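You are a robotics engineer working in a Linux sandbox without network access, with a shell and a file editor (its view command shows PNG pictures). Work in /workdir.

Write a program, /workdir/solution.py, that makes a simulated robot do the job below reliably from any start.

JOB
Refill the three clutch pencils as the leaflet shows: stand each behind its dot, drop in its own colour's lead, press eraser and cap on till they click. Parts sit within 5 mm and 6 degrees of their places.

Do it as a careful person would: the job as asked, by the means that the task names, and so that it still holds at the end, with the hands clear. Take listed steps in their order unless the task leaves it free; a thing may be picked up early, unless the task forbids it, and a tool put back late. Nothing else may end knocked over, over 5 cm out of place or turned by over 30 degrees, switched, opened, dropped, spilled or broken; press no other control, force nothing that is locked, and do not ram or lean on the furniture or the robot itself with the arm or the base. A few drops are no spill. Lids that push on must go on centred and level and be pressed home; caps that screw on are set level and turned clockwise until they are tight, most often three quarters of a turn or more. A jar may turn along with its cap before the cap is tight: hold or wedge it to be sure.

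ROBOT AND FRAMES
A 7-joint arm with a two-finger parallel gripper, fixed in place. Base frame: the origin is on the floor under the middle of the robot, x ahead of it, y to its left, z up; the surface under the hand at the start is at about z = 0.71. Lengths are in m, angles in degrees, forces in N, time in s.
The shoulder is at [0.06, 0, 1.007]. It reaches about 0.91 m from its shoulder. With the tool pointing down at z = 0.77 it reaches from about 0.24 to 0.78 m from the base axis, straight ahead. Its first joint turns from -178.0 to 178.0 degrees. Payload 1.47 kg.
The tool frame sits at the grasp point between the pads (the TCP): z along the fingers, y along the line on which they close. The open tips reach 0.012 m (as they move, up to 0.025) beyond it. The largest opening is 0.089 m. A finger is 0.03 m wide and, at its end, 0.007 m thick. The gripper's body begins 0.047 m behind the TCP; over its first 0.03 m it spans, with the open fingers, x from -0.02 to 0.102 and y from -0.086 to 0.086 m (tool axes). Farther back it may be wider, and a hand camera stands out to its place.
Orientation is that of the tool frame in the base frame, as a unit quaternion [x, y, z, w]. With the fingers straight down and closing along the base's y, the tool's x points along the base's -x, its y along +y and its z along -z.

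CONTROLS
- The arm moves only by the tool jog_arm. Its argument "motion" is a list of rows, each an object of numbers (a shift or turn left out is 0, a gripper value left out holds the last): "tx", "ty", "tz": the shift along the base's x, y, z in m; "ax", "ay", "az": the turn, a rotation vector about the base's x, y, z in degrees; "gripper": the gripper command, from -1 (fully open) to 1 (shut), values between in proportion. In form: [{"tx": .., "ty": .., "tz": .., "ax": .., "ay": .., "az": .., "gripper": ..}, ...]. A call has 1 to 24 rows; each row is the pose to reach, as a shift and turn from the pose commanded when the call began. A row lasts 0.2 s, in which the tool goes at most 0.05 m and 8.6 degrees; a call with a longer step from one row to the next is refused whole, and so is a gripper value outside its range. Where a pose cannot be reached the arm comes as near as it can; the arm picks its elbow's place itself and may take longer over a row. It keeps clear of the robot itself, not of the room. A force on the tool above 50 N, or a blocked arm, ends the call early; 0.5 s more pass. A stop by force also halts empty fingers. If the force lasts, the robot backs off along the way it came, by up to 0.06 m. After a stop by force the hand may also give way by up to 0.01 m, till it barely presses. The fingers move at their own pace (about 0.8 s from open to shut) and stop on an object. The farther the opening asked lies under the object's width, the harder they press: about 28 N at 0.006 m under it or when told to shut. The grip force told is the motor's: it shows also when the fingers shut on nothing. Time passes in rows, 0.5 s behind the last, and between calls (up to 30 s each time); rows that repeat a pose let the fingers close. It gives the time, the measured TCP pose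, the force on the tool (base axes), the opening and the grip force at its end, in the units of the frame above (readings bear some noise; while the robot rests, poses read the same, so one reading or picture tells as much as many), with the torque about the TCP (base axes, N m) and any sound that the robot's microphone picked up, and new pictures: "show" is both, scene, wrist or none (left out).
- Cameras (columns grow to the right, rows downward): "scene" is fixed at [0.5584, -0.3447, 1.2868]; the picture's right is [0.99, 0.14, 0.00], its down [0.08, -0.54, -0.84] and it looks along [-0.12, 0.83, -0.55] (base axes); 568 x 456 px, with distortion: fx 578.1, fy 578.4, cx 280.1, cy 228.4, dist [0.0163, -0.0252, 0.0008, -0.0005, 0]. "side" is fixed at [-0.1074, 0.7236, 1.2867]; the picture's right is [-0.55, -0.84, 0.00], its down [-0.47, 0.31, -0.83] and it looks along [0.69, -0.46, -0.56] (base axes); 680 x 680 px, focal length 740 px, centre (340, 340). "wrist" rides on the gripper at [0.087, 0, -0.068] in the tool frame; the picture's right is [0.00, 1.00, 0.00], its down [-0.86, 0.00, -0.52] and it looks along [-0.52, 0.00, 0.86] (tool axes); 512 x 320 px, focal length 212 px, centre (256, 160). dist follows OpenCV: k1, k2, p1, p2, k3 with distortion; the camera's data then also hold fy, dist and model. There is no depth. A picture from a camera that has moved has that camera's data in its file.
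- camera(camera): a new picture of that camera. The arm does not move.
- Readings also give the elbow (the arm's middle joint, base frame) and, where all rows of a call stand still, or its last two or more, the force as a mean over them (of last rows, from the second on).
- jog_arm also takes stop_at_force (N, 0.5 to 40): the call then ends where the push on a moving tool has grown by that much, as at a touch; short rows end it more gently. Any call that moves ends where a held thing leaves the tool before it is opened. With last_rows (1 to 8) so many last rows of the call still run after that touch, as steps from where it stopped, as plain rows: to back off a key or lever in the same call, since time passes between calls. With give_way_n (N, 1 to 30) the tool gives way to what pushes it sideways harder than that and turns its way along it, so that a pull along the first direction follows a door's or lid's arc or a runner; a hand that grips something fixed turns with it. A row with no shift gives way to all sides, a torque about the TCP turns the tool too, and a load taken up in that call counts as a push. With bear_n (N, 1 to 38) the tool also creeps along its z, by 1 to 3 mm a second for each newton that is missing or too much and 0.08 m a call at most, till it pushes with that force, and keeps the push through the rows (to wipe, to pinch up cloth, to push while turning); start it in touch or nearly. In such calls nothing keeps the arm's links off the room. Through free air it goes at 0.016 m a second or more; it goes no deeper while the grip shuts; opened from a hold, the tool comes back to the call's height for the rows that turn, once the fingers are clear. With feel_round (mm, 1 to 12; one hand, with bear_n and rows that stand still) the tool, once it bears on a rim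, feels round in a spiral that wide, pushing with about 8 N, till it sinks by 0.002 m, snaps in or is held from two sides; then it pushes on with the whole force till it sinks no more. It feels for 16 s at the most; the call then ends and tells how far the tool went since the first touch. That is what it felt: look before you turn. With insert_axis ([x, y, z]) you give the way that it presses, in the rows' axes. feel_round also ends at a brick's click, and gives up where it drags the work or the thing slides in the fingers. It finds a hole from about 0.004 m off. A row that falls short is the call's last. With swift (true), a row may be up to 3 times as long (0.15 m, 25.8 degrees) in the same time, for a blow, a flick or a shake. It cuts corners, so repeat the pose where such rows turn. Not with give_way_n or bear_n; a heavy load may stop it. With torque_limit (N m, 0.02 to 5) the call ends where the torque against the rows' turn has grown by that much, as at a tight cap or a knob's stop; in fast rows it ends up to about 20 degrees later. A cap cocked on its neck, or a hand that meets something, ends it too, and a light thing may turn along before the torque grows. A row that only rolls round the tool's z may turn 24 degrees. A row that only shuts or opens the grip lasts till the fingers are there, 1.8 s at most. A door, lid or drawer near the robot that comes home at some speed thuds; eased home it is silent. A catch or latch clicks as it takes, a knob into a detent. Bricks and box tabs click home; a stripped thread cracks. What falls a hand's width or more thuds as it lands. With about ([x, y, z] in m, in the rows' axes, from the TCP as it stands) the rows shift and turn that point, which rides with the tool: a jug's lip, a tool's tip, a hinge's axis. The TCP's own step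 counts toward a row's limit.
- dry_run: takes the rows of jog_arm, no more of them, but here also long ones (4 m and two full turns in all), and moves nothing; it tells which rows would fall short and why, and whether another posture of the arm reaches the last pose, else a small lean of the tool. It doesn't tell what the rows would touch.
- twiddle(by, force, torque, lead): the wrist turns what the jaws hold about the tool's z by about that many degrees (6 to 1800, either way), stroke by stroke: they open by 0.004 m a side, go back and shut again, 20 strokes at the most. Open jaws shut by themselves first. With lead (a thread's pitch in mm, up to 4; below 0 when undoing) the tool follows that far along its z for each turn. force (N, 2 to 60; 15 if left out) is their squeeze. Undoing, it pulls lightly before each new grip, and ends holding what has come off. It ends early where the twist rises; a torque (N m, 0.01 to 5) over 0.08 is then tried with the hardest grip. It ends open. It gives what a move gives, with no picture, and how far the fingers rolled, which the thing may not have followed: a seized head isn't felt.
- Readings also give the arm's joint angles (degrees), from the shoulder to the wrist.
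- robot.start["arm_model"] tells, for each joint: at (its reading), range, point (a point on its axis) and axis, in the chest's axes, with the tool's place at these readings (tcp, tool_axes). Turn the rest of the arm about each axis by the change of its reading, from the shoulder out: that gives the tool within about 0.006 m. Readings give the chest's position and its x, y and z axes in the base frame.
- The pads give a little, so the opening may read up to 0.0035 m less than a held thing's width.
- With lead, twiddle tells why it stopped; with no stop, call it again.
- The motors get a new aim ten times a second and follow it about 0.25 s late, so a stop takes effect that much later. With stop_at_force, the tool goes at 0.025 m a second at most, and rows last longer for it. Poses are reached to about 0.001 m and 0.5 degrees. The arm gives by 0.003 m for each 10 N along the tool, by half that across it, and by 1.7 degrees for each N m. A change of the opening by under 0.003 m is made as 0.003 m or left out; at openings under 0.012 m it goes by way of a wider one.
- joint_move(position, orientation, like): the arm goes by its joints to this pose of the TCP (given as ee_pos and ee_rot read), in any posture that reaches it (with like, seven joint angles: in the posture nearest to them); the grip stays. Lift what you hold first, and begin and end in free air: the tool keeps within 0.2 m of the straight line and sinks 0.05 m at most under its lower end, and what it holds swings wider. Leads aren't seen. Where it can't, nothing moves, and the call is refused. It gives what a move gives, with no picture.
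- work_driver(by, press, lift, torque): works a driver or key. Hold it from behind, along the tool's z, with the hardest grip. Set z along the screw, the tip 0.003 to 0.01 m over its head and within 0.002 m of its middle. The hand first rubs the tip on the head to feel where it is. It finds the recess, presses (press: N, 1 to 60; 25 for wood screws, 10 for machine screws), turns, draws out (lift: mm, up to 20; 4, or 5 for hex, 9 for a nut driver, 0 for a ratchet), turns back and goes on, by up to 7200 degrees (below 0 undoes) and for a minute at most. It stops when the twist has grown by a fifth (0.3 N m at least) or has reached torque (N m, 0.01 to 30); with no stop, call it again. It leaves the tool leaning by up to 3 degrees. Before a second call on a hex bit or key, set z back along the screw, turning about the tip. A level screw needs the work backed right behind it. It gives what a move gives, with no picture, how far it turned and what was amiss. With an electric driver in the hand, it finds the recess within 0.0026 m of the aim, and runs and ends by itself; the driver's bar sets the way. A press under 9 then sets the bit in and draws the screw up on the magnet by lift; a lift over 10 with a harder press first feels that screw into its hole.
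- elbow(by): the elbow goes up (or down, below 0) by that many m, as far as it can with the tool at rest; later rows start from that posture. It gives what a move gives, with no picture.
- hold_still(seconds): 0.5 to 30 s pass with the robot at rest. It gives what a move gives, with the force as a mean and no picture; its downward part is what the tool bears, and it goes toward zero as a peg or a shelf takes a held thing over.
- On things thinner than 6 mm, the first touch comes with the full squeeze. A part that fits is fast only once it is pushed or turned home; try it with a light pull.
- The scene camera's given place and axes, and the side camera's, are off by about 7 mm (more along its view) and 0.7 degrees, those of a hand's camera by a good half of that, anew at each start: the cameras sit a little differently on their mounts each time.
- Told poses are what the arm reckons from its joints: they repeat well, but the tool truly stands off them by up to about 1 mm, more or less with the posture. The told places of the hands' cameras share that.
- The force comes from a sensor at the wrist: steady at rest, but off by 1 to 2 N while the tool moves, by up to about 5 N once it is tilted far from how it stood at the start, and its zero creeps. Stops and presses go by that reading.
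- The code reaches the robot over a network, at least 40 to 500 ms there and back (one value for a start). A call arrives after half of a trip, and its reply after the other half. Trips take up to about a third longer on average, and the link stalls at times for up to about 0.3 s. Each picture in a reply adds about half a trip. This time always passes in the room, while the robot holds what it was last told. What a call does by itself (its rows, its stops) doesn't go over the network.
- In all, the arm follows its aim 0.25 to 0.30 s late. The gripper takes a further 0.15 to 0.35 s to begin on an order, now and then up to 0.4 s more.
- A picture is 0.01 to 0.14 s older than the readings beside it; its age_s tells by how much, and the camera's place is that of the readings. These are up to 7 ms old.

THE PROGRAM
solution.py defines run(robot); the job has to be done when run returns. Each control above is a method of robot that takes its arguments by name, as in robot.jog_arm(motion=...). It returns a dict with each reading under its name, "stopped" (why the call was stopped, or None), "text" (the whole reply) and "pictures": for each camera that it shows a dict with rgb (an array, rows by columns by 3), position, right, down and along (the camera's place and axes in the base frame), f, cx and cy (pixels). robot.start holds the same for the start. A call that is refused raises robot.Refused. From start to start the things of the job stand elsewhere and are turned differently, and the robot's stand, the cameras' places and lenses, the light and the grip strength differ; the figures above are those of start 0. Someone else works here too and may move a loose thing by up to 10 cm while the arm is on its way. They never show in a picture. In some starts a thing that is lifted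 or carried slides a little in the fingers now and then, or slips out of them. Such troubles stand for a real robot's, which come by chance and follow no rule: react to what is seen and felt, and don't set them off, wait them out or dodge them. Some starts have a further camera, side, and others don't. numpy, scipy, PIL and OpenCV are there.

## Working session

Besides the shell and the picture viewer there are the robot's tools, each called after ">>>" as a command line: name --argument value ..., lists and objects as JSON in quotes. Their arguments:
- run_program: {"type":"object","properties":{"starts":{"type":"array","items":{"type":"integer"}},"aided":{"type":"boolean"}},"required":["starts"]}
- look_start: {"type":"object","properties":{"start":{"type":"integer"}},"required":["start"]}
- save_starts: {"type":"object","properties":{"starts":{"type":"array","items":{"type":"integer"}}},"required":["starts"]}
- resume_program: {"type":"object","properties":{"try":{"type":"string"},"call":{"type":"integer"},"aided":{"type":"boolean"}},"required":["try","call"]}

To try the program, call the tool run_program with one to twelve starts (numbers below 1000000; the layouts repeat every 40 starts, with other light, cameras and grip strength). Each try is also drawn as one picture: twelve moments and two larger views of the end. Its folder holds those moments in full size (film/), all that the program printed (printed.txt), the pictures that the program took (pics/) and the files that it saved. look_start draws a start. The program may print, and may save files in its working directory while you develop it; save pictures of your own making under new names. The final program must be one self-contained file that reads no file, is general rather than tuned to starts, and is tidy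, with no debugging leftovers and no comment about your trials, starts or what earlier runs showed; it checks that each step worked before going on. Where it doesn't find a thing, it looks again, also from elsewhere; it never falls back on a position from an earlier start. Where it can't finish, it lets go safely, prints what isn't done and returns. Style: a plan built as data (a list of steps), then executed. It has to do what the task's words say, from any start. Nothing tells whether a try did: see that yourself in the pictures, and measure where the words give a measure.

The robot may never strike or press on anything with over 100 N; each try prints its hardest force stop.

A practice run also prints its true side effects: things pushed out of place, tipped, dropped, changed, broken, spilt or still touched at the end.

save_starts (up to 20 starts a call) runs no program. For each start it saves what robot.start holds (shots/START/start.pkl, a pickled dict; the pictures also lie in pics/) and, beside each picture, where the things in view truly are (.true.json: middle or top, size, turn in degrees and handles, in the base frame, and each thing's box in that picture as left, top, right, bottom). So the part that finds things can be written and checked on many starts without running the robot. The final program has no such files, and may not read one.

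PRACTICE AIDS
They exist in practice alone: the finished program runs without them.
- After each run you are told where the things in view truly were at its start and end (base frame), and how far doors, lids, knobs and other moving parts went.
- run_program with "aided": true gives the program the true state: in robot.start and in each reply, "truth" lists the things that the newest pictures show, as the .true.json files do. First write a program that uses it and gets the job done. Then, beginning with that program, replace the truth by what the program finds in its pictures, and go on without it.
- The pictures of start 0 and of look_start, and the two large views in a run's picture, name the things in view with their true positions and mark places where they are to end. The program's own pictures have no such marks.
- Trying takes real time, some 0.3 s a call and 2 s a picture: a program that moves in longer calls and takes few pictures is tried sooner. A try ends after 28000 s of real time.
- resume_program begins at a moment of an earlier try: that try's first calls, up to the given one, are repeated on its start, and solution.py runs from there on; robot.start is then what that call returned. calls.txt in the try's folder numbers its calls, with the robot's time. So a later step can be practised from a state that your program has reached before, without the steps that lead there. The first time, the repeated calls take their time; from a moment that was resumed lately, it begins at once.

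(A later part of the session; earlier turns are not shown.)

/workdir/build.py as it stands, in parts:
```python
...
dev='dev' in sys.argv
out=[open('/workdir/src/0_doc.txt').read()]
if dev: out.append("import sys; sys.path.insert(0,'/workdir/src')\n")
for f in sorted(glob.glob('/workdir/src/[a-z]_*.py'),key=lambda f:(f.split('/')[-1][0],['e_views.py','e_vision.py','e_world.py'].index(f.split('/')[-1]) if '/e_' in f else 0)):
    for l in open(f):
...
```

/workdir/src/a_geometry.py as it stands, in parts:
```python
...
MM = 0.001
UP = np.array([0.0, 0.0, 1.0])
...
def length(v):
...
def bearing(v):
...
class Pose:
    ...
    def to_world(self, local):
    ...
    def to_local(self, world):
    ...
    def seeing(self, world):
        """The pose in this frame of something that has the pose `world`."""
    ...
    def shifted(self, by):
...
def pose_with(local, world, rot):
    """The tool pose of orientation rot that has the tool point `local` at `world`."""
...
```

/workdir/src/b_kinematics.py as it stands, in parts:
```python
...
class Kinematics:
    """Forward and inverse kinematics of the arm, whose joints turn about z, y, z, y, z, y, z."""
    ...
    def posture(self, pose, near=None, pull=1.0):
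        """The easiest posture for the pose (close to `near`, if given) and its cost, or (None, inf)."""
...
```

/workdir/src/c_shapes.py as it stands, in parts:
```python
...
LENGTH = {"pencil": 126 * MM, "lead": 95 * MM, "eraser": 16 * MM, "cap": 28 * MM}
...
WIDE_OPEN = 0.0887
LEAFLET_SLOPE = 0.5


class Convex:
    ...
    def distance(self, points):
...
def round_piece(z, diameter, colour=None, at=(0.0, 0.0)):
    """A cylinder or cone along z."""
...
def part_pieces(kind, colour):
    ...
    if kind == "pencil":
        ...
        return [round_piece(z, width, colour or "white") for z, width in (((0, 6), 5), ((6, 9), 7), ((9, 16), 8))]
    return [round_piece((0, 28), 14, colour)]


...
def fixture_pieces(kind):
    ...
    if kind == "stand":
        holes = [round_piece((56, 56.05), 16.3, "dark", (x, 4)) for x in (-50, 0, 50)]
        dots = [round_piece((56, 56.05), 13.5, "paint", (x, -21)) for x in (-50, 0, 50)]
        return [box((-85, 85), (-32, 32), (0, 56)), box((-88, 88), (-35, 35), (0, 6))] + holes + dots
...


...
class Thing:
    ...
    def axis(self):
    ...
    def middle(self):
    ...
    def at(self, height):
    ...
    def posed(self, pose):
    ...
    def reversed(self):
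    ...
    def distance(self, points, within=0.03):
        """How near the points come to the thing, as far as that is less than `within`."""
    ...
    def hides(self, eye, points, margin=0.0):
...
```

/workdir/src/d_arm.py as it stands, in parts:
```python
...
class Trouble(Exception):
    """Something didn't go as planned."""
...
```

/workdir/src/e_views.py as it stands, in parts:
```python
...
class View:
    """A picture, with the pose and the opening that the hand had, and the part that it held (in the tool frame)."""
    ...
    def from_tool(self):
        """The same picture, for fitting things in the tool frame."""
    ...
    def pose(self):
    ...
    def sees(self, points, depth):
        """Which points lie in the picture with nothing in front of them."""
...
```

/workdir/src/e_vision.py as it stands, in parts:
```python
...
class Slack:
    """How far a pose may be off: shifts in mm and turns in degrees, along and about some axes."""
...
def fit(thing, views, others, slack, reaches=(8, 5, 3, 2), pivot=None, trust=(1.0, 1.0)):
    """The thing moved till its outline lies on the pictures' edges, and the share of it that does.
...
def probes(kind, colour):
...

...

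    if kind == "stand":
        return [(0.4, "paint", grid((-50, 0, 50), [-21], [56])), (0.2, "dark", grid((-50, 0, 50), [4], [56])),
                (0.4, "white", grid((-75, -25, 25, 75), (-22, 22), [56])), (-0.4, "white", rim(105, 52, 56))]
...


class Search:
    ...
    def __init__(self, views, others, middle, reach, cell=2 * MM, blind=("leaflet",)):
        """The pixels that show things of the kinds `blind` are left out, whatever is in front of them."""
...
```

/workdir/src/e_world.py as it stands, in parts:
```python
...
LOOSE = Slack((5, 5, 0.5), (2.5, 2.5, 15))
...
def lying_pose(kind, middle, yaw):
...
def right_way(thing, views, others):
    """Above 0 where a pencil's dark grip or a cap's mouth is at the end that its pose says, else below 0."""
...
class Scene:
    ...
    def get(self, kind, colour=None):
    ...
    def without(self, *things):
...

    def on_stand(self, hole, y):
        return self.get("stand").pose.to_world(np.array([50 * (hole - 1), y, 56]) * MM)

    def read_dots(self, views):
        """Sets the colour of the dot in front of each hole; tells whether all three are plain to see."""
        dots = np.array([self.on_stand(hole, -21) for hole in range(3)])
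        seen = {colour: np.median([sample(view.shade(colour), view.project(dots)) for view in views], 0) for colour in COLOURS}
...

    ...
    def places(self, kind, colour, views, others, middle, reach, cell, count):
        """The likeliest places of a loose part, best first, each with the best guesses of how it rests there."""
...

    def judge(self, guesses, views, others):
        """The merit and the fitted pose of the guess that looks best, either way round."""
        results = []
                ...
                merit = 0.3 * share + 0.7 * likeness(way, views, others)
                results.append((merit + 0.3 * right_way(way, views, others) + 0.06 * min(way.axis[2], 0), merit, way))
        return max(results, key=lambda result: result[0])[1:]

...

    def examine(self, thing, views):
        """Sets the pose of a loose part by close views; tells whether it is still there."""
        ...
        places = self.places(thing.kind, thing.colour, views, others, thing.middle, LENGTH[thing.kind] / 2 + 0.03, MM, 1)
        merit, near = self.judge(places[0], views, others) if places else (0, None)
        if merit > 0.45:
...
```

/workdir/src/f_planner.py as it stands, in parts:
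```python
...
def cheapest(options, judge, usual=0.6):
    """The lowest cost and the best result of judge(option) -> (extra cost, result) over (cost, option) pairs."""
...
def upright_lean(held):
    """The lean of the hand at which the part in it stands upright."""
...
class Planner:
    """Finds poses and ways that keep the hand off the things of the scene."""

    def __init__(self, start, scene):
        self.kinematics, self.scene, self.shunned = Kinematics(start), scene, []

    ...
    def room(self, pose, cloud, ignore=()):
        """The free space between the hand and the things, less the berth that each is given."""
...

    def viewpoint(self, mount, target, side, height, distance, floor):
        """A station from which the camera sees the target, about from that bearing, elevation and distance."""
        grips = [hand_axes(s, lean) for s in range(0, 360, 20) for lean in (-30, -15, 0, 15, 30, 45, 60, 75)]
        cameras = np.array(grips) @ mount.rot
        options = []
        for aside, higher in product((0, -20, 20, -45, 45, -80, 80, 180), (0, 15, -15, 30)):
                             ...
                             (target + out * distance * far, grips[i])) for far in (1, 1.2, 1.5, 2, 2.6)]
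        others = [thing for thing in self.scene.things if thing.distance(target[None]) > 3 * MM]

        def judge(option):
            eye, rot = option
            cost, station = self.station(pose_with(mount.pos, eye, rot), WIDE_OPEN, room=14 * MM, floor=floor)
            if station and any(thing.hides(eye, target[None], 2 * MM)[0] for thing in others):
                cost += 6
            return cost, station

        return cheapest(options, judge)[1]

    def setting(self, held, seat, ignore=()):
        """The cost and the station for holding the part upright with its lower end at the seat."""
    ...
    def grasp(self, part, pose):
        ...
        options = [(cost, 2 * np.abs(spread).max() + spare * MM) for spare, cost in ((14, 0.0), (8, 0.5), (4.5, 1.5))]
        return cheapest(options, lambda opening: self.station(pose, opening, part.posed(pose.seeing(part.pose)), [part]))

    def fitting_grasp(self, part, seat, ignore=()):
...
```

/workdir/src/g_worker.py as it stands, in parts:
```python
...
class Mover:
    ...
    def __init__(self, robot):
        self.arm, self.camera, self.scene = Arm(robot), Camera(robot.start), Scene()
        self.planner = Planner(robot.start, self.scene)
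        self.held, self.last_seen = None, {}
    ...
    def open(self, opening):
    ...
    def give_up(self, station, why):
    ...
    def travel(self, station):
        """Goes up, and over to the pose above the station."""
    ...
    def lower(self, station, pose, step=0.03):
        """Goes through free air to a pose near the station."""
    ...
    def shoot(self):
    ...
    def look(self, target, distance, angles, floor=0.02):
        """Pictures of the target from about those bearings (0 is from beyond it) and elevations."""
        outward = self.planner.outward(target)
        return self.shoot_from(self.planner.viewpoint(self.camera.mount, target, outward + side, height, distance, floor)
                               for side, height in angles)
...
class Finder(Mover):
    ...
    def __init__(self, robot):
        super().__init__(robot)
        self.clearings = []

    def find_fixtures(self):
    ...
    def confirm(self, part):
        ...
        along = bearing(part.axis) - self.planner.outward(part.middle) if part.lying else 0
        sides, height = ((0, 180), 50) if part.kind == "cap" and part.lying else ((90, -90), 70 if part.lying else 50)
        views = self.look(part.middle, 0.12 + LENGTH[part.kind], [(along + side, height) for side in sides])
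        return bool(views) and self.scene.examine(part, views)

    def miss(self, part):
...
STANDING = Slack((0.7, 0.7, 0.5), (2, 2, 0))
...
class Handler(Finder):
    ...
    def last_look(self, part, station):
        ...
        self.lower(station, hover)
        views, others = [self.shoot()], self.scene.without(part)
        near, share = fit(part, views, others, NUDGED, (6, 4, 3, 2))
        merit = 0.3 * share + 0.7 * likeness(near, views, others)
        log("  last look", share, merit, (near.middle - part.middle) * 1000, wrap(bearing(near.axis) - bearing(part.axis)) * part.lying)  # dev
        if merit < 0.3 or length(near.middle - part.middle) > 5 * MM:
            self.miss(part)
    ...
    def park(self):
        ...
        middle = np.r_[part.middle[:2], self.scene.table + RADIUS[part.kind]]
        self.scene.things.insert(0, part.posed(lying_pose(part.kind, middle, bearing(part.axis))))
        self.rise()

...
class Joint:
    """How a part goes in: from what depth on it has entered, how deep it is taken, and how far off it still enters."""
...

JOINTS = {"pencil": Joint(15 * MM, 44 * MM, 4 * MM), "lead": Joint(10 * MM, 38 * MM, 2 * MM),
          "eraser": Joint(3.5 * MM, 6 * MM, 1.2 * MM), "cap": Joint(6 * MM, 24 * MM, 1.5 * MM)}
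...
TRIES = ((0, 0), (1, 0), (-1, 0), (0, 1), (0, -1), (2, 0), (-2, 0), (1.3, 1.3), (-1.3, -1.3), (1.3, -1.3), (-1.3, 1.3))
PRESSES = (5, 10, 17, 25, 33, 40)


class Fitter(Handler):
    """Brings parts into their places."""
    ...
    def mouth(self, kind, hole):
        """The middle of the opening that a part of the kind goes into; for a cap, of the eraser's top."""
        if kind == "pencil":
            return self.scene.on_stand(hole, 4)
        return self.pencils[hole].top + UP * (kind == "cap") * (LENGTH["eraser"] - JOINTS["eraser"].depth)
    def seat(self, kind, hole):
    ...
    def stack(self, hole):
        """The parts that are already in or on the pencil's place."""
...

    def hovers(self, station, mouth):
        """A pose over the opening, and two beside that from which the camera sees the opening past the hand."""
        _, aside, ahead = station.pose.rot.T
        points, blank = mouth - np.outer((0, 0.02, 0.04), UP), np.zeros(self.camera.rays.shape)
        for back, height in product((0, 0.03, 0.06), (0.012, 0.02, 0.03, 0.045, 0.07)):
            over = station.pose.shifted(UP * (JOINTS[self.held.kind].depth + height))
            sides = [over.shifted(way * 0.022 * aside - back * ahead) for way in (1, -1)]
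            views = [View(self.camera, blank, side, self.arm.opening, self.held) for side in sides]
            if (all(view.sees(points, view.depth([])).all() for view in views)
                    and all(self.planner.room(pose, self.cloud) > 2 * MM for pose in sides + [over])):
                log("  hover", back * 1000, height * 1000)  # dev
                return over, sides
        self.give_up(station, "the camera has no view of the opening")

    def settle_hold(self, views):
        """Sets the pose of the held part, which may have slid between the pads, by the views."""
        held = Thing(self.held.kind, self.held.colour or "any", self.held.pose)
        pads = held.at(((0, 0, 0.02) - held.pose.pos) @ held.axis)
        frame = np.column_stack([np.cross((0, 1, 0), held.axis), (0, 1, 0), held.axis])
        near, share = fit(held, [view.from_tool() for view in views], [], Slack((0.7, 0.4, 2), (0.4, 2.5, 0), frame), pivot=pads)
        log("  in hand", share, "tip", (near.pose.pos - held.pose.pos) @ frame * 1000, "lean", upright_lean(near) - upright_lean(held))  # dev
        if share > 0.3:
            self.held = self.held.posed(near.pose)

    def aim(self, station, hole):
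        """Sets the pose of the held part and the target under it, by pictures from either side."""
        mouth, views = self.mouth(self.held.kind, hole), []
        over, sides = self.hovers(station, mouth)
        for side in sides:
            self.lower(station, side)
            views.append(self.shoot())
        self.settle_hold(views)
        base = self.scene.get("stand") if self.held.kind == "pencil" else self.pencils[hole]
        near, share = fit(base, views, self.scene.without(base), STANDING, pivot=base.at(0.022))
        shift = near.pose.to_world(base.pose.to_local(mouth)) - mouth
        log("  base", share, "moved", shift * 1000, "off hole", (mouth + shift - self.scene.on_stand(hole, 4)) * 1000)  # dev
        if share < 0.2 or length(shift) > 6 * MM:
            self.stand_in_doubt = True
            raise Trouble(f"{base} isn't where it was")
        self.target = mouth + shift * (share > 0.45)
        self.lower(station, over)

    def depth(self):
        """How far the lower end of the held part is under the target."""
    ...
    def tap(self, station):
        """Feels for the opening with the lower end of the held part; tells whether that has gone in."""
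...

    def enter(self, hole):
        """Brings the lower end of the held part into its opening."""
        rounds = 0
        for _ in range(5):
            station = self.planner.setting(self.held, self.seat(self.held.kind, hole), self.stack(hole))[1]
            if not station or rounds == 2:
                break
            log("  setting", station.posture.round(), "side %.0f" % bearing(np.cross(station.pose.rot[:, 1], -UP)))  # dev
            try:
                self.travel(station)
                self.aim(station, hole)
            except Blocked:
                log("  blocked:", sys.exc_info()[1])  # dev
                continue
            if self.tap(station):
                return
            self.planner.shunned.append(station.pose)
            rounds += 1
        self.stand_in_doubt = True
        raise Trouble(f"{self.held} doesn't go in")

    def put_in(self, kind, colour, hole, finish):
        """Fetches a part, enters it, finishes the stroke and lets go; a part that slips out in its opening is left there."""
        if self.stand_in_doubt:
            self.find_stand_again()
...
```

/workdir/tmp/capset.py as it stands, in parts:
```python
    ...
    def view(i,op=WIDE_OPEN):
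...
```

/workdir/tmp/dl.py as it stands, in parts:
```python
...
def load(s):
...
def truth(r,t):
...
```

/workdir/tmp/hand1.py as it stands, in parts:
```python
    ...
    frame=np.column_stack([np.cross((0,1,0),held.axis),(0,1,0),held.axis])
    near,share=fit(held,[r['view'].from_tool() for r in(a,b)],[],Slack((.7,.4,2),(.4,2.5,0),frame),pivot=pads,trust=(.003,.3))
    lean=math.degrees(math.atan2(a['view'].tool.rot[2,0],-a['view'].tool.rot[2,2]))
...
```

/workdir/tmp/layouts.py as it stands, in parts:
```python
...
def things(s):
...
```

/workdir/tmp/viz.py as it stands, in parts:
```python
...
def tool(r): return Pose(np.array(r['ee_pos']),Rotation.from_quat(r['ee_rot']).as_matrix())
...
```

View /workdir/tmp/a.png

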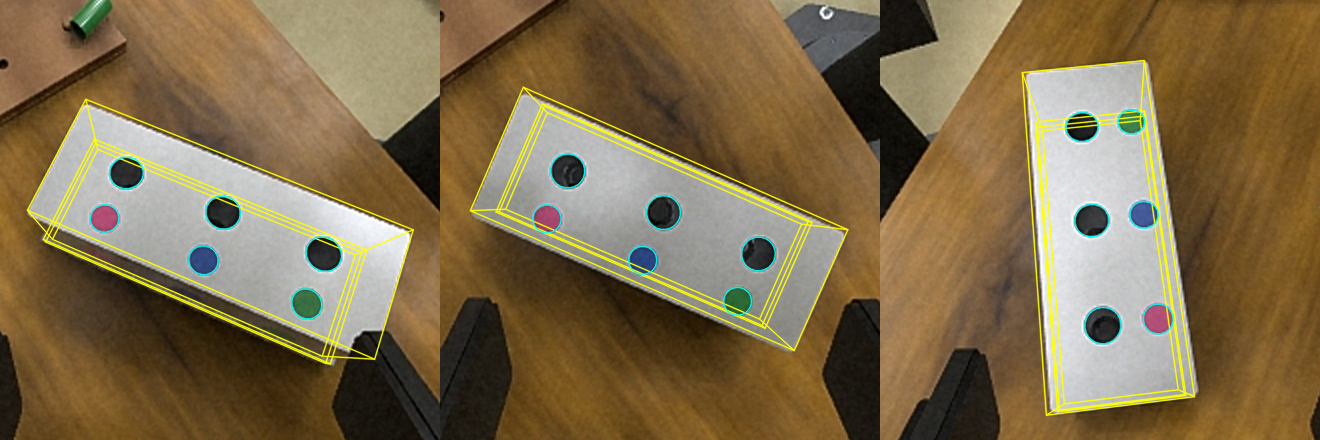

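```bash
cd /workdir && cat > tmp/ed.py <<'E'
def sub(f,a,b,n=1):
    s=open('/workdir/src/'+f).read(); assert s.count(a)==n or (n==0 and a in s),(f,a,s.count(a)); open('/workdir/src/'+f,'w').write(s.replace(a,b))
def between(f,a,b,new):
    s=open('/workdir/src/'+f).read(); i=s.index(a); j=s.index(b,i) if b else len(s); open('/workdir/src/'+f,'w').write(s[:i]+new+s[j:])
G='g_worker.py'
E
python3 - <<'E'
import sys; sys.path.insert(0,'tmp')
from ed import *
sub('c_shapes.py','LEAFLET_SLOPE = 0.5\n','LEAFLET_SLOPE = 0.5\nHOLE_ROW, DOT_ROW = 6, -19\n')
sub('c_shapes.py','"dark", (x, 4))','"dark", (x, HOLE_ROW))'); sub('c_shapes.py','(x, -21))','(x, DOT_ROW))')
sub('c_shapes.py','return [round_piece((0, 28), 14, colour)]','return [round_piece((0, 26, 27.4, 28), (14, 14, 12.8, 10), colour)]')
sub('e_vision.py','[-21], [56]','[DOT_ROW], [56]'); sub('e_vision.py','[4], [56]','[HOLE_ROW], [56]')
sub('e_world.py','def on_stand(self, hole, y):','def on_stand(self, hole, row=HOLE_ROW):'); sub('e_world.py','(hole - 1), y, 56]','(hole - 1), row, 56]')
sub('e_world.py','self.on_stand(hole, -21)','self.on_stand(hole, DOT_ROW)')
sub(G,'on_stand(hole, 4)','on_stand(hole)',0)
sub(G,'"pencil": Joint(15 * MM, 44 * MM, 4 * MM)','"pencil": Joint(15 * MM, 44 * MM, 2.5 * MM)')
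between(G,'    def hovers(','    def depth(self):','''    def hovers(self, station, mouth):
        """A pose over the opening, two for pictures beside that, and whether these show the opening past the hand."""
        _, aside, ahead = station.pose.rot.T
        points, blank, blind = np.array([mouth, mouth - UP * 0.015]), np.zeros(self.camera.rays.shape), None
        for back, height in product((0, 0.03, 0.06, 0.1), (0.012, 0.02, 0.03, 0.045, 0.07)):
            over = station.pose.shifted(UP * (JOINTS[self.held.kind].depth + height))
            sides = [over.shifted(way * 0.022 * aside - back * ahead) for way in (1, -1)]
            if all(self.planner.room(pose, self.cloud) > 2 * MM for pose in sides + [over]):
                views = [View(self.camera, blank, side, self.arm.opening, self.held) for side in sides]
                if all(view.sees(points, view.depth([])).all() for view in views):
                    log("  hover", back * 1000, height * 1000)  # dev
                    return over, sides, True
                blind = blind or (over, sides, False)
        return blind or self.give_up(station, "the hand has no room over the opening")

    def settle_hold(self, views, trust):
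        """Sets the pose of the held part, which may have slid between the pads, by the views."""
        held = Thing(self.held.kind, self.held.colour or "any", self.held.pose)
        pads = held.at(((0, 0, 0.02) - held.pose.pos) @ held.axis)
        frame = np.column_stack([np.cross((0, 1, 0), held.axis), (0, 1, 0), held.axis])
        near, share = fit(held, [view.from_tool() for view in views], [], Slack((0.7, 0.4, 2), (0.4, 2, 0), frame),
                          (12, 8, 5, 3, 2), pads, trust)
        log("  in hand", share, "tip", (near.pose.pos - held.pose.pos) @ frame * 1000, "lean", upright_lean(near) - upright_lean(held))  # dev
        if share > 0.3:
            self.held = self.held.posed(near.pose)

    def aim(self, station, hole, trust):
        """Sets the pose of the held part and the target under it, by pictures from either side."""
        self.target, views = self.mouth(self.held.kind, hole), []
        over, sides, shown = self.hovers(station, self.target)
        for side in sides:
            self.lower(station, side)
            views.append(self.shoot())
        self.settle_hold(views, trust)
        if shown:
            base = self.scene.get("stand") if self.held.kind == "pencil" else self.pencils[hole]
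            near, share = fit(base, views, self.scene.without(base), STANDING, pivot=base.at(0.022))
            shift = near.pose.to_world(base.pose.to_local(self.target)) - self.target
            log("  base", share, "moved", shift * 1000, "off hole", (self.target + shift - self.scene.on_stand(hole)) * 1000)  # dev
            if share < 0.2 or length(shift) > 6 * MM:
                self.stand_in_doubt = True
                raise Trouble(f"{base} isn't where it was")
            self.target = self.target + shift * (share > 0.45)
        self.lower(station, over)

''')
between(G,'    def enter(self, hole):','    def put_in','''    def enter(self, hole):
        """Brings the lower end of the held part into its opening."""
        rounds = list(HOLD_TRUSTS)
        for _ in range(5):
            station = rounds and self.planner.setting(self.held, self.seat(self.held.kind, hole), self.stack(hole))[1]
            if not station:
                break
            log("  setting", station.posture.round(), "side %.0f" % bearing(np.cross(station.pose.rot[:, 1], -UP)))  # dev
            try:
                self.travel(station)
                self.aim(station, hole, rounds[0])
            except Blocked:
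                log("  blocked:", sys.exc_info()[1])  # dev
                continue
            if self.tap(station):
                return
            self.planner.shunned.append(station.pose)
            rounds.pop(0)
        if not rounds:
            self.stand_in_doubt = True
            self.held = self.held.reversed() if self.held.kind == "cap" else self.held
        raise Trouble(f"{self.held} doesn't go in")

''')
sub(G,'PRESSES = (5, 10, 17, 25, 33, 40)\n','''PRESSES = (5, 10, 17, 25, 33, 40)
# A held part's ends tell most about its pose; its width, a doubtful sign of its distance, counts in a second round.
HOLD_TRUSTS = ((0.003, 0.3), (1.0, 1.0))
''')
# last look: skip what can't be seen; prefer grasps with a view
sub(G,'''        views, others = [self.shoot()], self.scene.without(part)
        near,''','''        views, others = [self.shoot()], self.scene.without(part)
        if not views[0].sees(part.middle[None], views[0].depth(others))[0]:
            log("  last look blind")  # dev
            return station.pose
        near,''')
sub(G,'Planner(robot.start, self.scene)','Planner(robot.start, self.camera, self.scene)')
sub(G,'self.planner.viewpoint(self.camera.mount, target','self.planner.viewpoint(target')
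P='f_planner.py'
sub(P,'''    def __init__(self, start, scene):
        self.kinematics, self.scene, self.shunned = Kinematics(start), scene, []''','''    def __init__(self, start, camera, scene):
        self.kinematics, self.camera, self.scene, self.shunned = Kinematics(start), camera, scene, []''')
sub(P,'def viewpoint(self, mount, target','def viewpoint(self, target')
sub(P,'''        cameras = np.array(grips) @ mount.rot
''','''        cameras = np.array(grips) @ self.camera.mount.rot
''')
between(P,'''        others = [thing for thing in self.scene.things if thing.distance(target''','    def setting','''
        def judge(option):
            eye, rot = option
            cost, station = self.station(pose_with(self.camera.mount.pos, eye, rot), WIDE_OPEN, room=14 * MM, floor=floor)
            return cost + 6 * bool(station and self.hidden(station.pose, target)), station

        return cheapest(options, judge)[1]

''')
sub(P,'''    def viewpoint(self''','''    def hidden(self, pose, target):
        """Whether something else stands between the hand's camera and the target."""
        eye = pose.to_world(self.camera.mount.pos)
        return any(thing.distance(target[None]) > 3 * MM and thing.hides(eye, target[None], 2 * MM)[0]
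                   for thing in self.scene.things)

    def viewpoint(self''')
sub(P,'''        return cheapest(options, lambda opening: self.station(pose, opening, part.posed(pose.seeing(part.pose)), [part]))
''','''        cost, station = cheapest(options, lambda opening: self.station(pose, opening, part.posed(pose.seeing(part.pose)), [part]))
        return cost + 2 * bool(station and self.hidden(pose.shifted(UP * 0.03), part.middle)), station
''')
# cap ends: lower and closer views; a parked part keeps its direction as a hint
sub(G,'''        sides, height = ((0, 180), 50) if part.kind == "cap" and part.lying else ((90, -90), 70 if part.lying else 50)
        views = self.look(part.middle, 0.12 + LENGTH[part.kind], [(along + side, height) for side in sides])
        return bool(views) and self.scene.examine(part, views)
''','''        if part.kind == "cap" and part.lying:
            views = self.look(part.middle, 0.12, ((along, 42), (along + 180, 42)))
        else:
            views = self.look(part.middle, 0.12 + LENGTH[part.kind], [(along + side, 70 if part.lying else 50) for side in (90, -90)])
        return bool(views) and self.scene.examine(part, views, part.axis * (part is self.parked))
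''')
sub(G,'''        self.clearings = []
''','''        self.clearings, self.parked = [], None
''')
sub(G,'''        self.scene.things.insert(0, part.posed(lying_pose(part.kind, middle, bearing(part.axis))))
''','''        self.parked = part.posed(lying_pose(part.kind, middle, bearing(part.axis)))
        self.scene.things.insert(0, self.parked)
''')
W='e_world.py'
sub(W,'''    def judge(self, guesses, views, others):
        """The merit and the fitted pose of the guess that looks best, either way round."""''','''    def judge(self, guesses, views, others, likely_axis=(0, 0, 0)):
        """The merit and the fitted pose of the guess that looks best, either way round."""''')
sub(W,'''                results.append((merit + 0.3 * right_way(way, views, others) + 0.06 * min(way.axis[2], 0), merit, way))''',
'''                sense = right_way(way, views, others) + 0.2 * (min(way.axis[2], 0) + way.axis @ likely_axis)
                results.append((merit + 0.3 * sense, merit, way))''')
sub(W,'def examine(self, thing, views):','def examine(self, thing, views, likely_axis):')
sub(W,'self.judge(places[0], views, others) if','self.judge(places[0], views, others, likely_axis) if')
E
cd tmp; sed -i 's/(.4,2.5,0)/(.4,2,0)/; s/pivot=pads,/reaches=(12,8,5,3,2),pivot=pads,/' hand1.py; python3 hand1.py 82 84 85 86 | sed 's/  */ /g' | grep -v eraser | awk '{print $3,$4,$(NF-1),$NF}' | sort -s -k1,1 | tr '\n' '|'; echo;  python3 - <<'E'
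from dl import *
for s in (82,84,85,86):
    st,cam,D=load(s); out=[]
    for i,r in enumerate(D):
        if r['tag']=='last_look':
            for t in r['things']:
                if t.kind=='cap' and t.axis[2]>.9 and t.middle[2]<.75 and length(t.middle-r['view'].tool.pos)<.08 and length((t.middle-r['view'].tool.pos)[:2])<.025:
                    vs=[D[i-1]['view'],D[i-2]['view']]; n=fit(t,vs,[],LOOSE)[0]; T=truth(r,t)
                    if T: out.append(str(((n.middle-T['centre'])*1000).round(1)))
    print(s,*out)
E
```

```text
cap L-52 0.5] 0.6|cap L-49 0.6] 0.1|cap L-67 0.7] -0.2|cap L16 -0.6] 1.2|cap L15 0.3] 1.8|cap L16 -0.3] 1.0|cap L-63 0.2] 0.2|cap L15 0.1] 2.0|cap L16 -1.1] 0.3|cap L16 -0.3] 0.7|cap L-54 -0.2] 1.5|cap L16 -0.7] 0.6|cap L16 -0.8] 1.0|pencil L-54 -0.2] -0.4|pencil L-62 ] -1.0|pencil L-53 -0.1] -1.3|pencil L-54 -0.2] -0.8|pencil L-55 0.5] -1.0|pencil L-54 -0.6] -0.2|pencil L-45 0.1] -0.1|pencil L-55 0.1] -0.4|pencil L-53 0.1] -0.1|pencil L-61 0.3] -0.3|pencil L-53 -0.1] -0.7|pencil L-54 -0.3] -0.4|
82 [ 0.4 -0.6  0.7] [0.2 0.2 0.3]
84 [0.5 0.5 0.9] [0.3 1.  0.4]
85 [ 0.1 -0.7  0.6] [-0.3 -1.   0.1] [ 0.1 -0.6  0.2]
86 [0.1 0.4 0.7] [-0.5  0.2  0.5] [-0.7  0.9  0.5]
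```

```bash
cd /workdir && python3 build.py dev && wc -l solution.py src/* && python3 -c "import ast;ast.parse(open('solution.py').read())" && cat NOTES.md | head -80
```

```text
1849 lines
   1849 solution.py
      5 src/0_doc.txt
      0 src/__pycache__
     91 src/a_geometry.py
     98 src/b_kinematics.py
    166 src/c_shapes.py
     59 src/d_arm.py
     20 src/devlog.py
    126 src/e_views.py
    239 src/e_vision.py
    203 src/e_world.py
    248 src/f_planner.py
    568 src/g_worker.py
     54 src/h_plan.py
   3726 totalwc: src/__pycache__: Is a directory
```

```bash
cd /workdir && cat src/0_doc.txt src/a_geometry* src/b_kinematics* src/c_shapes* src/d_arm*
```

```text
"""Refills three clutch pencils: stands each behind its dot, drops in its lead, and presses eraser and cap on.

The hand's camera is calibrated on the pencil stand. Every thing is found by fitting its shape to pictures, and is
looked at again just before it is taken or used. The job itself is the list PLAN at the end of this file.
"""
import math
from dataclasses import dataclass, field
from functools import cache, cached_property
from itertools import permutations, product

import cv2
import numpy as np
from scipy.spatial import ConvexHull
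from scipy.spatial.transform import Rotation
from devlog import *  # dev

MM = 0.001
UP = np.array([0.0, 0.0, 1.0])


# --------------------------------------------------------------------------- geometry

def unit(v):
    v = np.asarray(v, float)
    return v / np.linalg.norm(v, axis=-1, keepdims=True)


def length(v):
    return float(np.linalg.norm(v))


def heading(deg):
    return np.array([math.cos(math.radians(deg)), math.sin(math.radians(deg)), 0.0])


def bearing(v):
    return math.degrees(math.atan2(v[1], v[0]))


def wrap(deg):
    return (deg + 180.0) % 360.0 - 180.0


def angle_between(a, b):
    return math.degrees(math.acos(np.clip(unit(a) @ unit(b), -1.0, 1.0)))


def turn(axis, deg):
    return Rotation.from_rotvec(unit(axis) * math.radians(deg)).as_matrix()


def turn_vector(rot):
    return np.degrees(Rotation.from_matrix(rot).as_rotvec())


def shortest_turn(a, b):
    """The least rotation that takes direction a to direction b."""
    axis = np.cross(a, b)
    return turn(axis, angle_between(a, b)) if length(axis) > 1e-9 else np.eye(3)


def hand_axes(side, lean, roll=0.0):
    """Tool axes with the camera on bearing `side`; `lean` swings the fingers that way from straight down."""
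    h, a = heading(side), math.radians(lean)
    z = h * math.sin(a) - UP * math.cos(a)
    x = h * math.cos(a) + UP * math.sin(a)
    rot = np.column_stack([x, np.cross(z, x), z])
    return turn(h, roll) @ rot if roll else rot


@dataclass
class Pose:
    pos: np.ndarray
    rot: np.ndarray

    def to_world(self, local):
        return np.asarray(local) @ self.rot.T + self.pos

    def to_local(self, world):
        return (np.asarray(world) - self.pos) @ self.rot

    def carrying(self, local):
        """The pose in the world of something that has the pose `local` in this frame."""
        return Pose(self.to_world(local.pos), self.rot @ local.rot)

    def seeing(self, world):
        """The pose in this frame of something that has the pose `world`."""
        return Pose(self.to_local(world.pos), self.rot.T @ world.rot)

    def shifted(self, by):
        return Pose(self.pos + by, self.rot)


def pose_with(local, world, rot):
    """The tool pose of orientation rot that has the tool point `local` at `world`."""
    return Pose(np.asarray(world) - rot @ np.asarray(local), rot)
from a_geometry import *


# --------------------------------------------------------------------------- the arm's model

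def spins(axis, radians):
    """Rotation matrices about the y (1) or z (2) axis."""
    c, s = np.cos(radians), np.sin(radians)
    i, j = (2, 0) if axis == 1 else (0, 1)
    out = np.zeros(np.shape(c) + (3, 3))
    out[..., axis, axis] = 1.0
    out[..., i, i], out[..., i, j], out[..., j, i], out[..., j, j] = c, -s, s, c
    return out


class Kinematics:
    """Forward and inverse kinematics of the arm, whose joints turn about z, y, z, y, z, y, z."""

    # Within these joint angles the wrist never has to flip and the camera stays clear of the forearm.
    EASY = ((-90, -70, -100, 20, -125, 2, -165), (170, 100, 100, 155, 125, 160, 165))

    def __init__(self, start):
        model = start["arm_model"]
        ranges = np.array(model["range"], float) + [8.0, -8.0]
        self.limits = np.column_stack([np.maximum(ranges[:, 0], self.EASY[0]), np.minimum(ranges[:, 1], self.EASY[1])])
        points = np.array(model["point"] + [model["tcp"]]) + start["chest position"]
        links = self.link_axes(np.array(model["at"])[None])
        self.shoulder = points[1]
        self.upper = (points[3] - points[1]) @ links[2][0]
        self.fore = (points[5] - points[3]) @ links[3][0]
        self.hand = (points[7] - points[5]) @ links[5][0]
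        self.tool_axes = links[6][0].T @ Rotation.from_matrix(np.array(model["tool_axes"]).T).as_matrix()

    @staticmethod
    def link_axes(angles):
        links, rot = [], np.eye(3)
        for i, angle in enumerate(np.radians(angles).T):
            rot = rot @ spins(2 - i % 2, angle)
            links.append(rot)
        return links

    def forward(self, angles):
        """Elbows, wrists and tool poses of the postures (n x 7)."""
        links = self.link_axes(np.atleast_2d(angles))
        elbow = self.shoulder + links[2] @ self.upper
        wrist = elbow + links[3] @ self.fore
        tools = [Pose(p, r) for p, r in zip(wrist + links[5] @ self.hand, links[6] @ self.tool_axes)]
        return elbow, wrist, tools

    def postures(self, pose):
        """All postures within the joints' ranges that reach the pose, sampled along the last joint."""
        q7 = np.radians(np.tile(np.arange(-170.0, 170.1, 2.0), 2))
        branch = np.repeat([1.0, -1.0], len(q7) // 2)
        link6 = pose.rot @ self.tool_axes.T @ spins(2, -q7)
        span = pose.pos - link6 @ self.hand - self.shoulder
        a, b, c = length(self.upper), length(self.fore), np.linalg.norm(span, axis=1)
        bend = (c * c - a * a - b * b) / (2 * a * b)
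        q4 = (np.arccos(np.clip(bend, -1, 1)) + math.atan2(self.upper[0], self.upper[2])
              - math.atan2(self.fore[0], self.fore[2]))
        chord = self.upper + spins(1, q4) @ self.fore
        beta = np.arctan2(chord[:, 0], chord[:, 2])
        d, axis6 = span / c[:, None], link6[:, :, 1]
        along = np.sum(d * axis6, 1)
        e = axis6 - along[:, None] * d
        size = np.maximum(np.linalg.norm(e, axis=1), 1e-9)
        e /= size[:, None]
        cos = -along / np.tan(q4 - beta) / size
        ok = (np.abs(bend) < 1) & (np.abs(cos) <= 1)
        m = cos[:, None] * e + (branch * np.sqrt(np.clip(1 - cos * cos, 0, 1)))[:, None] * np.cross(d, e)
        y3, z3 = np.cross(d, m), np.cos(beta)[:, None] * d - np.sin(beta)[:, None] * m
        link3 = np.stack([np.cross(y3, z3), y3, z3], 2)
        rest = (link3 @ spins(1, q4)).transpose(0, 2, 1) @ link6
        q = np.degrees(np.column_stack([
            np.arctan2(z3[:, 1], z3[:, 0]), np.arccos(np.clip(z3[:, 2], -1, 1)),
            np.arctan2(link3[:, 2, 1], -link3[:, 2, 0]), q4, np.arctan2(-rest[:, 0, 1], rest[:, 1, 1]),
            np.arctan2(-rest[:, 2, 0], rest[:, 2, 2]), q7]))[ok]
        mirrored = q * [1, -1, 1, 1, 1, 1, 1] + [180, 0, 180, 0, 0, 0, 0]
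        mirrored[:, [0, 2]] = wrap(mirrored[:, [0, 2]])
        q = np.vstack([q, mirrored])
        q[:, 5] = (q[:, 5] + 140.0) % 360.0 - 140.0
        return q[np.all((q > self.limits[:, 0]) & (q < self.limits[:, 1]), 1)]

    def strain(self, q):
        """How awkward postures are: joints near their ends, the elbow swung aside, the arm stretched."""
        room = np.minimum(q - self.limits[:, 0], self.limits[:, 1] - q)
        swing = np.degrees(np.arcsin(np.abs(np.sin(np.radians(q[:, 1])) * np.sin(np.radians(q[:, 2])))))
        return (np.sum(np.clip(1 - room / 30.0, 0, 1) ** 2, 1) * 4 + (swing / 35.0) ** 2 + (q[:, 2] / 110.0) ** 2
                + (q[:, 4] / 170.0) ** 2)

    def posture(self, pose, near=None, pull=1.0):
        """The easiest posture for the pose (close to `near`, if given) and its cost, or (None, inf)."""
        q = self.postures(pose)
        if not len(q):
            return None, math.inf
        cost = self.strain(q)
        if near is not None:
            cost = cost + pull * np.sum(((q - near) / 150.0) ** 2, 1)
        return q[np.argmin(cost)], float(cost.min())
from b_kinematics import *


# --------------------------------------------------------------------------- shapes (sizes in mm)

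COLOURS = ("pink", "blue", "green")
FIXTURES = ("stand", "rack", "rest", "leaflet", "backdrop")
LENGTH = {"pencil": 126 * MM, "lead": 95 * MM, "eraser": 16 * MM, "cap": 28 * MM}
RADIUS = {"pencil": 7 * MM, "lead": 2.8 * MM, "eraser": 4 * MM, "cap": 7 * MM}
FINGER_EDGE = 15.4 * MM
WIDE_OPEN = 0.0887
LEAFLET_SLOPE = 0.5
HOLE_ROW, DOT_ROW = 6, -19


class Convex:
    """A convex piece of a thing, in the thing's own frame, and the colour that it shows."""

    def __init__(self, corners, colour=None):
        self.corners, self.colour = np.array(corners, float) * MM, colour
        planes = ConvexHull(self.corners).equations
        self.planes = planes[np.unique(planes.round(5), axis=0, return_index=True)[1]]

    def distance(self, points):
        return np.max(points @ self.planes[:, :3].T + self.planes[:, 3], -1)

    def entry(self, eye, rays, margin=0.0):
        """How far along the rays from the eye the piece, grown by the margin, begins; inf where they miss it."""
        at_eye = self.planes[:, :3] @ eye + self.planes[:, 3] - margin
        slope = rays @ self.planes[:, :3].T
        crossing = -at_eye / np.where(np.abs(slope) < 1e-12, 1e-12, slope)
        enter = np.max(np.where(slope < 0, crossing, 0.0), -1)
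        return np.where(enter < np.min(np.where(slope >= 0, crossing, np.inf), -1), enter, np.inf)


def box(x, y, z, colour=None):
    return Convex([(a, b, c) for a in x for b in y for c in z], colour)


def round_piece(z, diameter, colour=None, at=(0.0, 0.0)):
    """A cylinder or cone along z."""
    ring = np.array([heading(a)[:2] for a in range(0, 360, 15)]) / 2
    return Convex([(*(at + p * d), h) for h, d in zip(z, np.broadcast_to(diameter, len(z))) for p in ring], colour)


@cache
def part_pieces(kind, colour):
    """The parts stand on their origin as they do in the finished pencil."""
    if kind == "pencil":
        return [round_piece((0, 8), (4, 7), "any"), round_piece((8, 22), (7, 14), colour),
                round_piece((22, 57), 15, colour), round_piece((57, 112), 14, colour),
                round_piece((112, 126), 9, "any"), round_piece((126, 126.05), 6.3, "bore")]
    if kind == "lead":
        return [round_piece((0, 95), 5.6, colour)]
    if kind == "eraser":
        return [round_piece(z, width, colour or "white") for z, width in (((0, 6), 5), ((6, 9), 7), ((9, 16), 8))]
    return [round_piece((0, 26, 27.4, 28), (14, 14, 12.8, 10), colour)]


@cache
def fixture_pieces(kind):
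    """The fixtures stand on their origin; y points away from their front."""
    if kind == "stand":
        holes = [round_piece((56, 56.05), 16.3, "dark", (x, HOLE_ROW)) for x in (-50, 0, 50)]
        dots = [round_piece((56, 56.05), 13.5, "paint", (x, DOT_ROW)) for x in (-50, 0, 50)]
        return [box((-85, 85), (-32, 32), (0, 56)), box((-88, 88), (-35, 35), (0, 6))] + holes + dots
    if kind == "rack":
        tubes = [round_piece((11, 50), 11, "teal", (x, 50)) for x in (-45, 0, 45)]
        pegs = [round_piece((11, 21), 8.4, None, (x, -50)) for x in (-45, 0, 45)]
        return [box((-75, 75), (-75, 75), (0, 11), "brown")] + tubes + pegs
    if kind == "rest":
        return [box((-80, 80), (-75, 75), (0, 6))] + [box((x - 5, x + 5), (-73, 73), (6, 27)) for x in (-29, 29)]
    if kind == "backdrop":
        return [box((-900, 900), (40, 200), (0, 700))]
    return [Convex([(x, y, z) for x in (-210, 210) for y, z in ((-96, 0), (96, 0), (265 * LEAFLET_SLOPE - 96, 265))], "white")]


def fingertip(opening):
    """How far the fingertips reach beyond the TCP."""
    return (math.sqrt(55.0 ** 2 - (opening / MM / 2 - 8.9) ** 2) - 30.04) * MM


def hand_boxes(opening):
    """Boxes (x, y, z ranges) round the fingers, the gripper's body, the camera and the wrist."""
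    gap, tip = opening / MM / 2, fingertip(opening) / MM
    finger = [((-15.4, 15.4), (gap, gap + 7), (tip - 20, tip)), ((-15.4, 15.4), (gap, gap + 13), (tip - 40, tip - 20)),
              ((-19, 19), (gap, gap + 34), (tip - 72, tip - 40)), ((-19, 19), (0, max(gap + 34, 64)), (-115, tip - 72))]
    mirrored = [(x, (-y[1], -y[0]), z) for x, y, z in finger]
    return finger + mirrored + [
        ((-21, 21), (-30, 30), (-75, -47)), ((-55, 38), (-38, 38), (-115, -72)), ((-45, 45), (-52, 52), (-160, -115)),
        ((70, 107), (-18, 18), (-99, -58)), ((35, 90), (-8, 8), (-135, -90)), ((-48, 48), (-48, 48), (-290, -160))]


@cache
def hand_pieces(opening):
    return [box(*ranges) for ranges in hand_boxes(opening)]


@cache
def hand_cloud(opening):
    """Points all over the hand, closest together at the fingertips."""
    clouds = []
    for ranges in hand_boxes(opening):
        step = np.interp(ranges[2][1], (-170, -60, 10, 20), (16, 7, 3, 2))
        ticks = [np.linspace(lo, hi, math.ceil((hi - lo) / step) + 1) for lo, hi in ranges]
        grid = np.stack(np.meshgrid(*ticks), -1).reshape(-1, 3)
        clouds.append(grid[np.any(grid[:, :, None] == np.array(ranges), (1, 2))])
    return np.vstack(clouds) * MM


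@dataclass(eq=False)
class Thing:
    kind: str
    colour: str
    pose: Pose

    def __str__(self):
        return f"the {self.kind}" if self.kind in FIXTURES + ("eraser",) else f"the {self.colour} {self.kind}"

    @property
    def pieces(self):
        return fixture_pieces(self.kind) if self.kind in FIXTURES else part_pieces(self.kind, self.colour)

    @cached_property
    def corners(self):
        return np.vstack([piece.corners for piece in self.pieces])

    @cached_property
    def bounds(self):
        return np.array([self.corners.min(0), self.corners.max(0)])

    @property
    def axis(self):
        return self.pose.rot[:, 2]

    @property
    def middle(self):
        return self.at(LENGTH.get(self.kind, 0.0) / 2)

    @property
    def top(self):
        return self.at(LENGTH[self.kind])

    @property
    def lying(self):
        return abs(self.axis[2]) < 0.6

    def at(self, height):
        return self.pose.pos + height * self.axis

    def posed(self, pose):
        return Thing(self.kind, self.colour, pose)

    def reversed(self):
        return self.posed(Pose(self.top, self.pose.rot * [-1, 1, -1]))

    def distance(self, points, within=0.03):
        """How near the points come to the thing, as far as that is less than `within`."""
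        local = self.pose.to_local(points)
        for axis, (low, high) in enumerate(self.bounds.T):
            local = local[(local[:, axis] > low - within) & (local[:, axis] < high + within)]
        return min(piece.distance(local).min(initial=within) for piece in self.pieces) if len(local) else within

    def hides(self, eye, points, margin=0.0):
        eye, points = self.pose.to_local(eye), self.pose.to_local(points)
        return np.any([piece.entry(eye, points - eye, margin) < 1 for piece in self.pieces], 0)
from c_shapes import *


# --------------------------------------------------------------------------- the arm

class Trouble(Exception):
    """Something didn't go as planned."""


def tool_pose(reply):
    return Pose(np.array(reply["ee_pos"]), Rotation.from_quat(reply["ee_rot"]).as_matrix())


class Arm:
    """The robot's controls, and its newest readings."""

    ROWS = 24

    def __init__(self, robot):
        self.robot, self.clicks = robot, 0
        self.note(robot.start)

    def note(self, reply):
        self.pose, self.joints = tool_pose(reply), np.array(reply["joint angles"])
        self.opening = reply["opening"]
        self.clicks += any(sound in str(reply.get("heard")) for sound in ("snap", "click"))
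        log_reply(reply)  # dev
        if "left the tool" in str(reply.get("stopped")):
            self.note(self.robot.hold_still(seconds=1.0))
        return reply

    def move(self, pose, step=0.03, stop_at_force=None):
        """Goes straight to the pose in rows of that length; tells whether something stopped the tool."""
        options = {} if stop_at_force is None else {"stop_at_force": stop_at_force}
        for _ in range(8):
            shift, spin = pose.pos - self.pose.pos, turn_vector(pose.rot @ self.pose.rot.T)
            count = max(math.ceil(length(shift) / step), math.ceil(length(spin) / 7.0), 1)
            rows = [dict(zip(("tx", "ty", "tz", "ax", "ay", "az"), (np.r_[shift, spin] * (i + 1) / count).tolist()))
                    for i in range(min(count, self.ROWS))]
            stopped = self.note(self.robot.jog_arm(motion=rows, **options))["stopped"] is not None
            if stopped or count <= self.ROWS:
                break
        return stopped

    def swing(self, pose, posture):
        """A move by the joints; tells whether the robot took it on."""
        try:
            self.note(self.robot.joint_move(position=pose.pos.tolist(), like=posture.tolist(),
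                                            orientation=Rotation.from_matrix(pose.rot).as_quat().tolist()))
        except self.robot.Refused:
            log("refused", sys.exc_info()[1], self.joints, posture)  # dev
            return False
        return True

    def grip(self, opening):
        self.note(self.robot.jog_arm(motion=[{"gripper": float(np.clip(1 - 2 * opening / WIDE_OPEN, -1, 1))}]))

    def picture(self):
        return self.note(self.robot.jog_arm(motion=[{"tz": 0.0}], show="wrist"))["pictures"]["wrist"]["rgb"]
```

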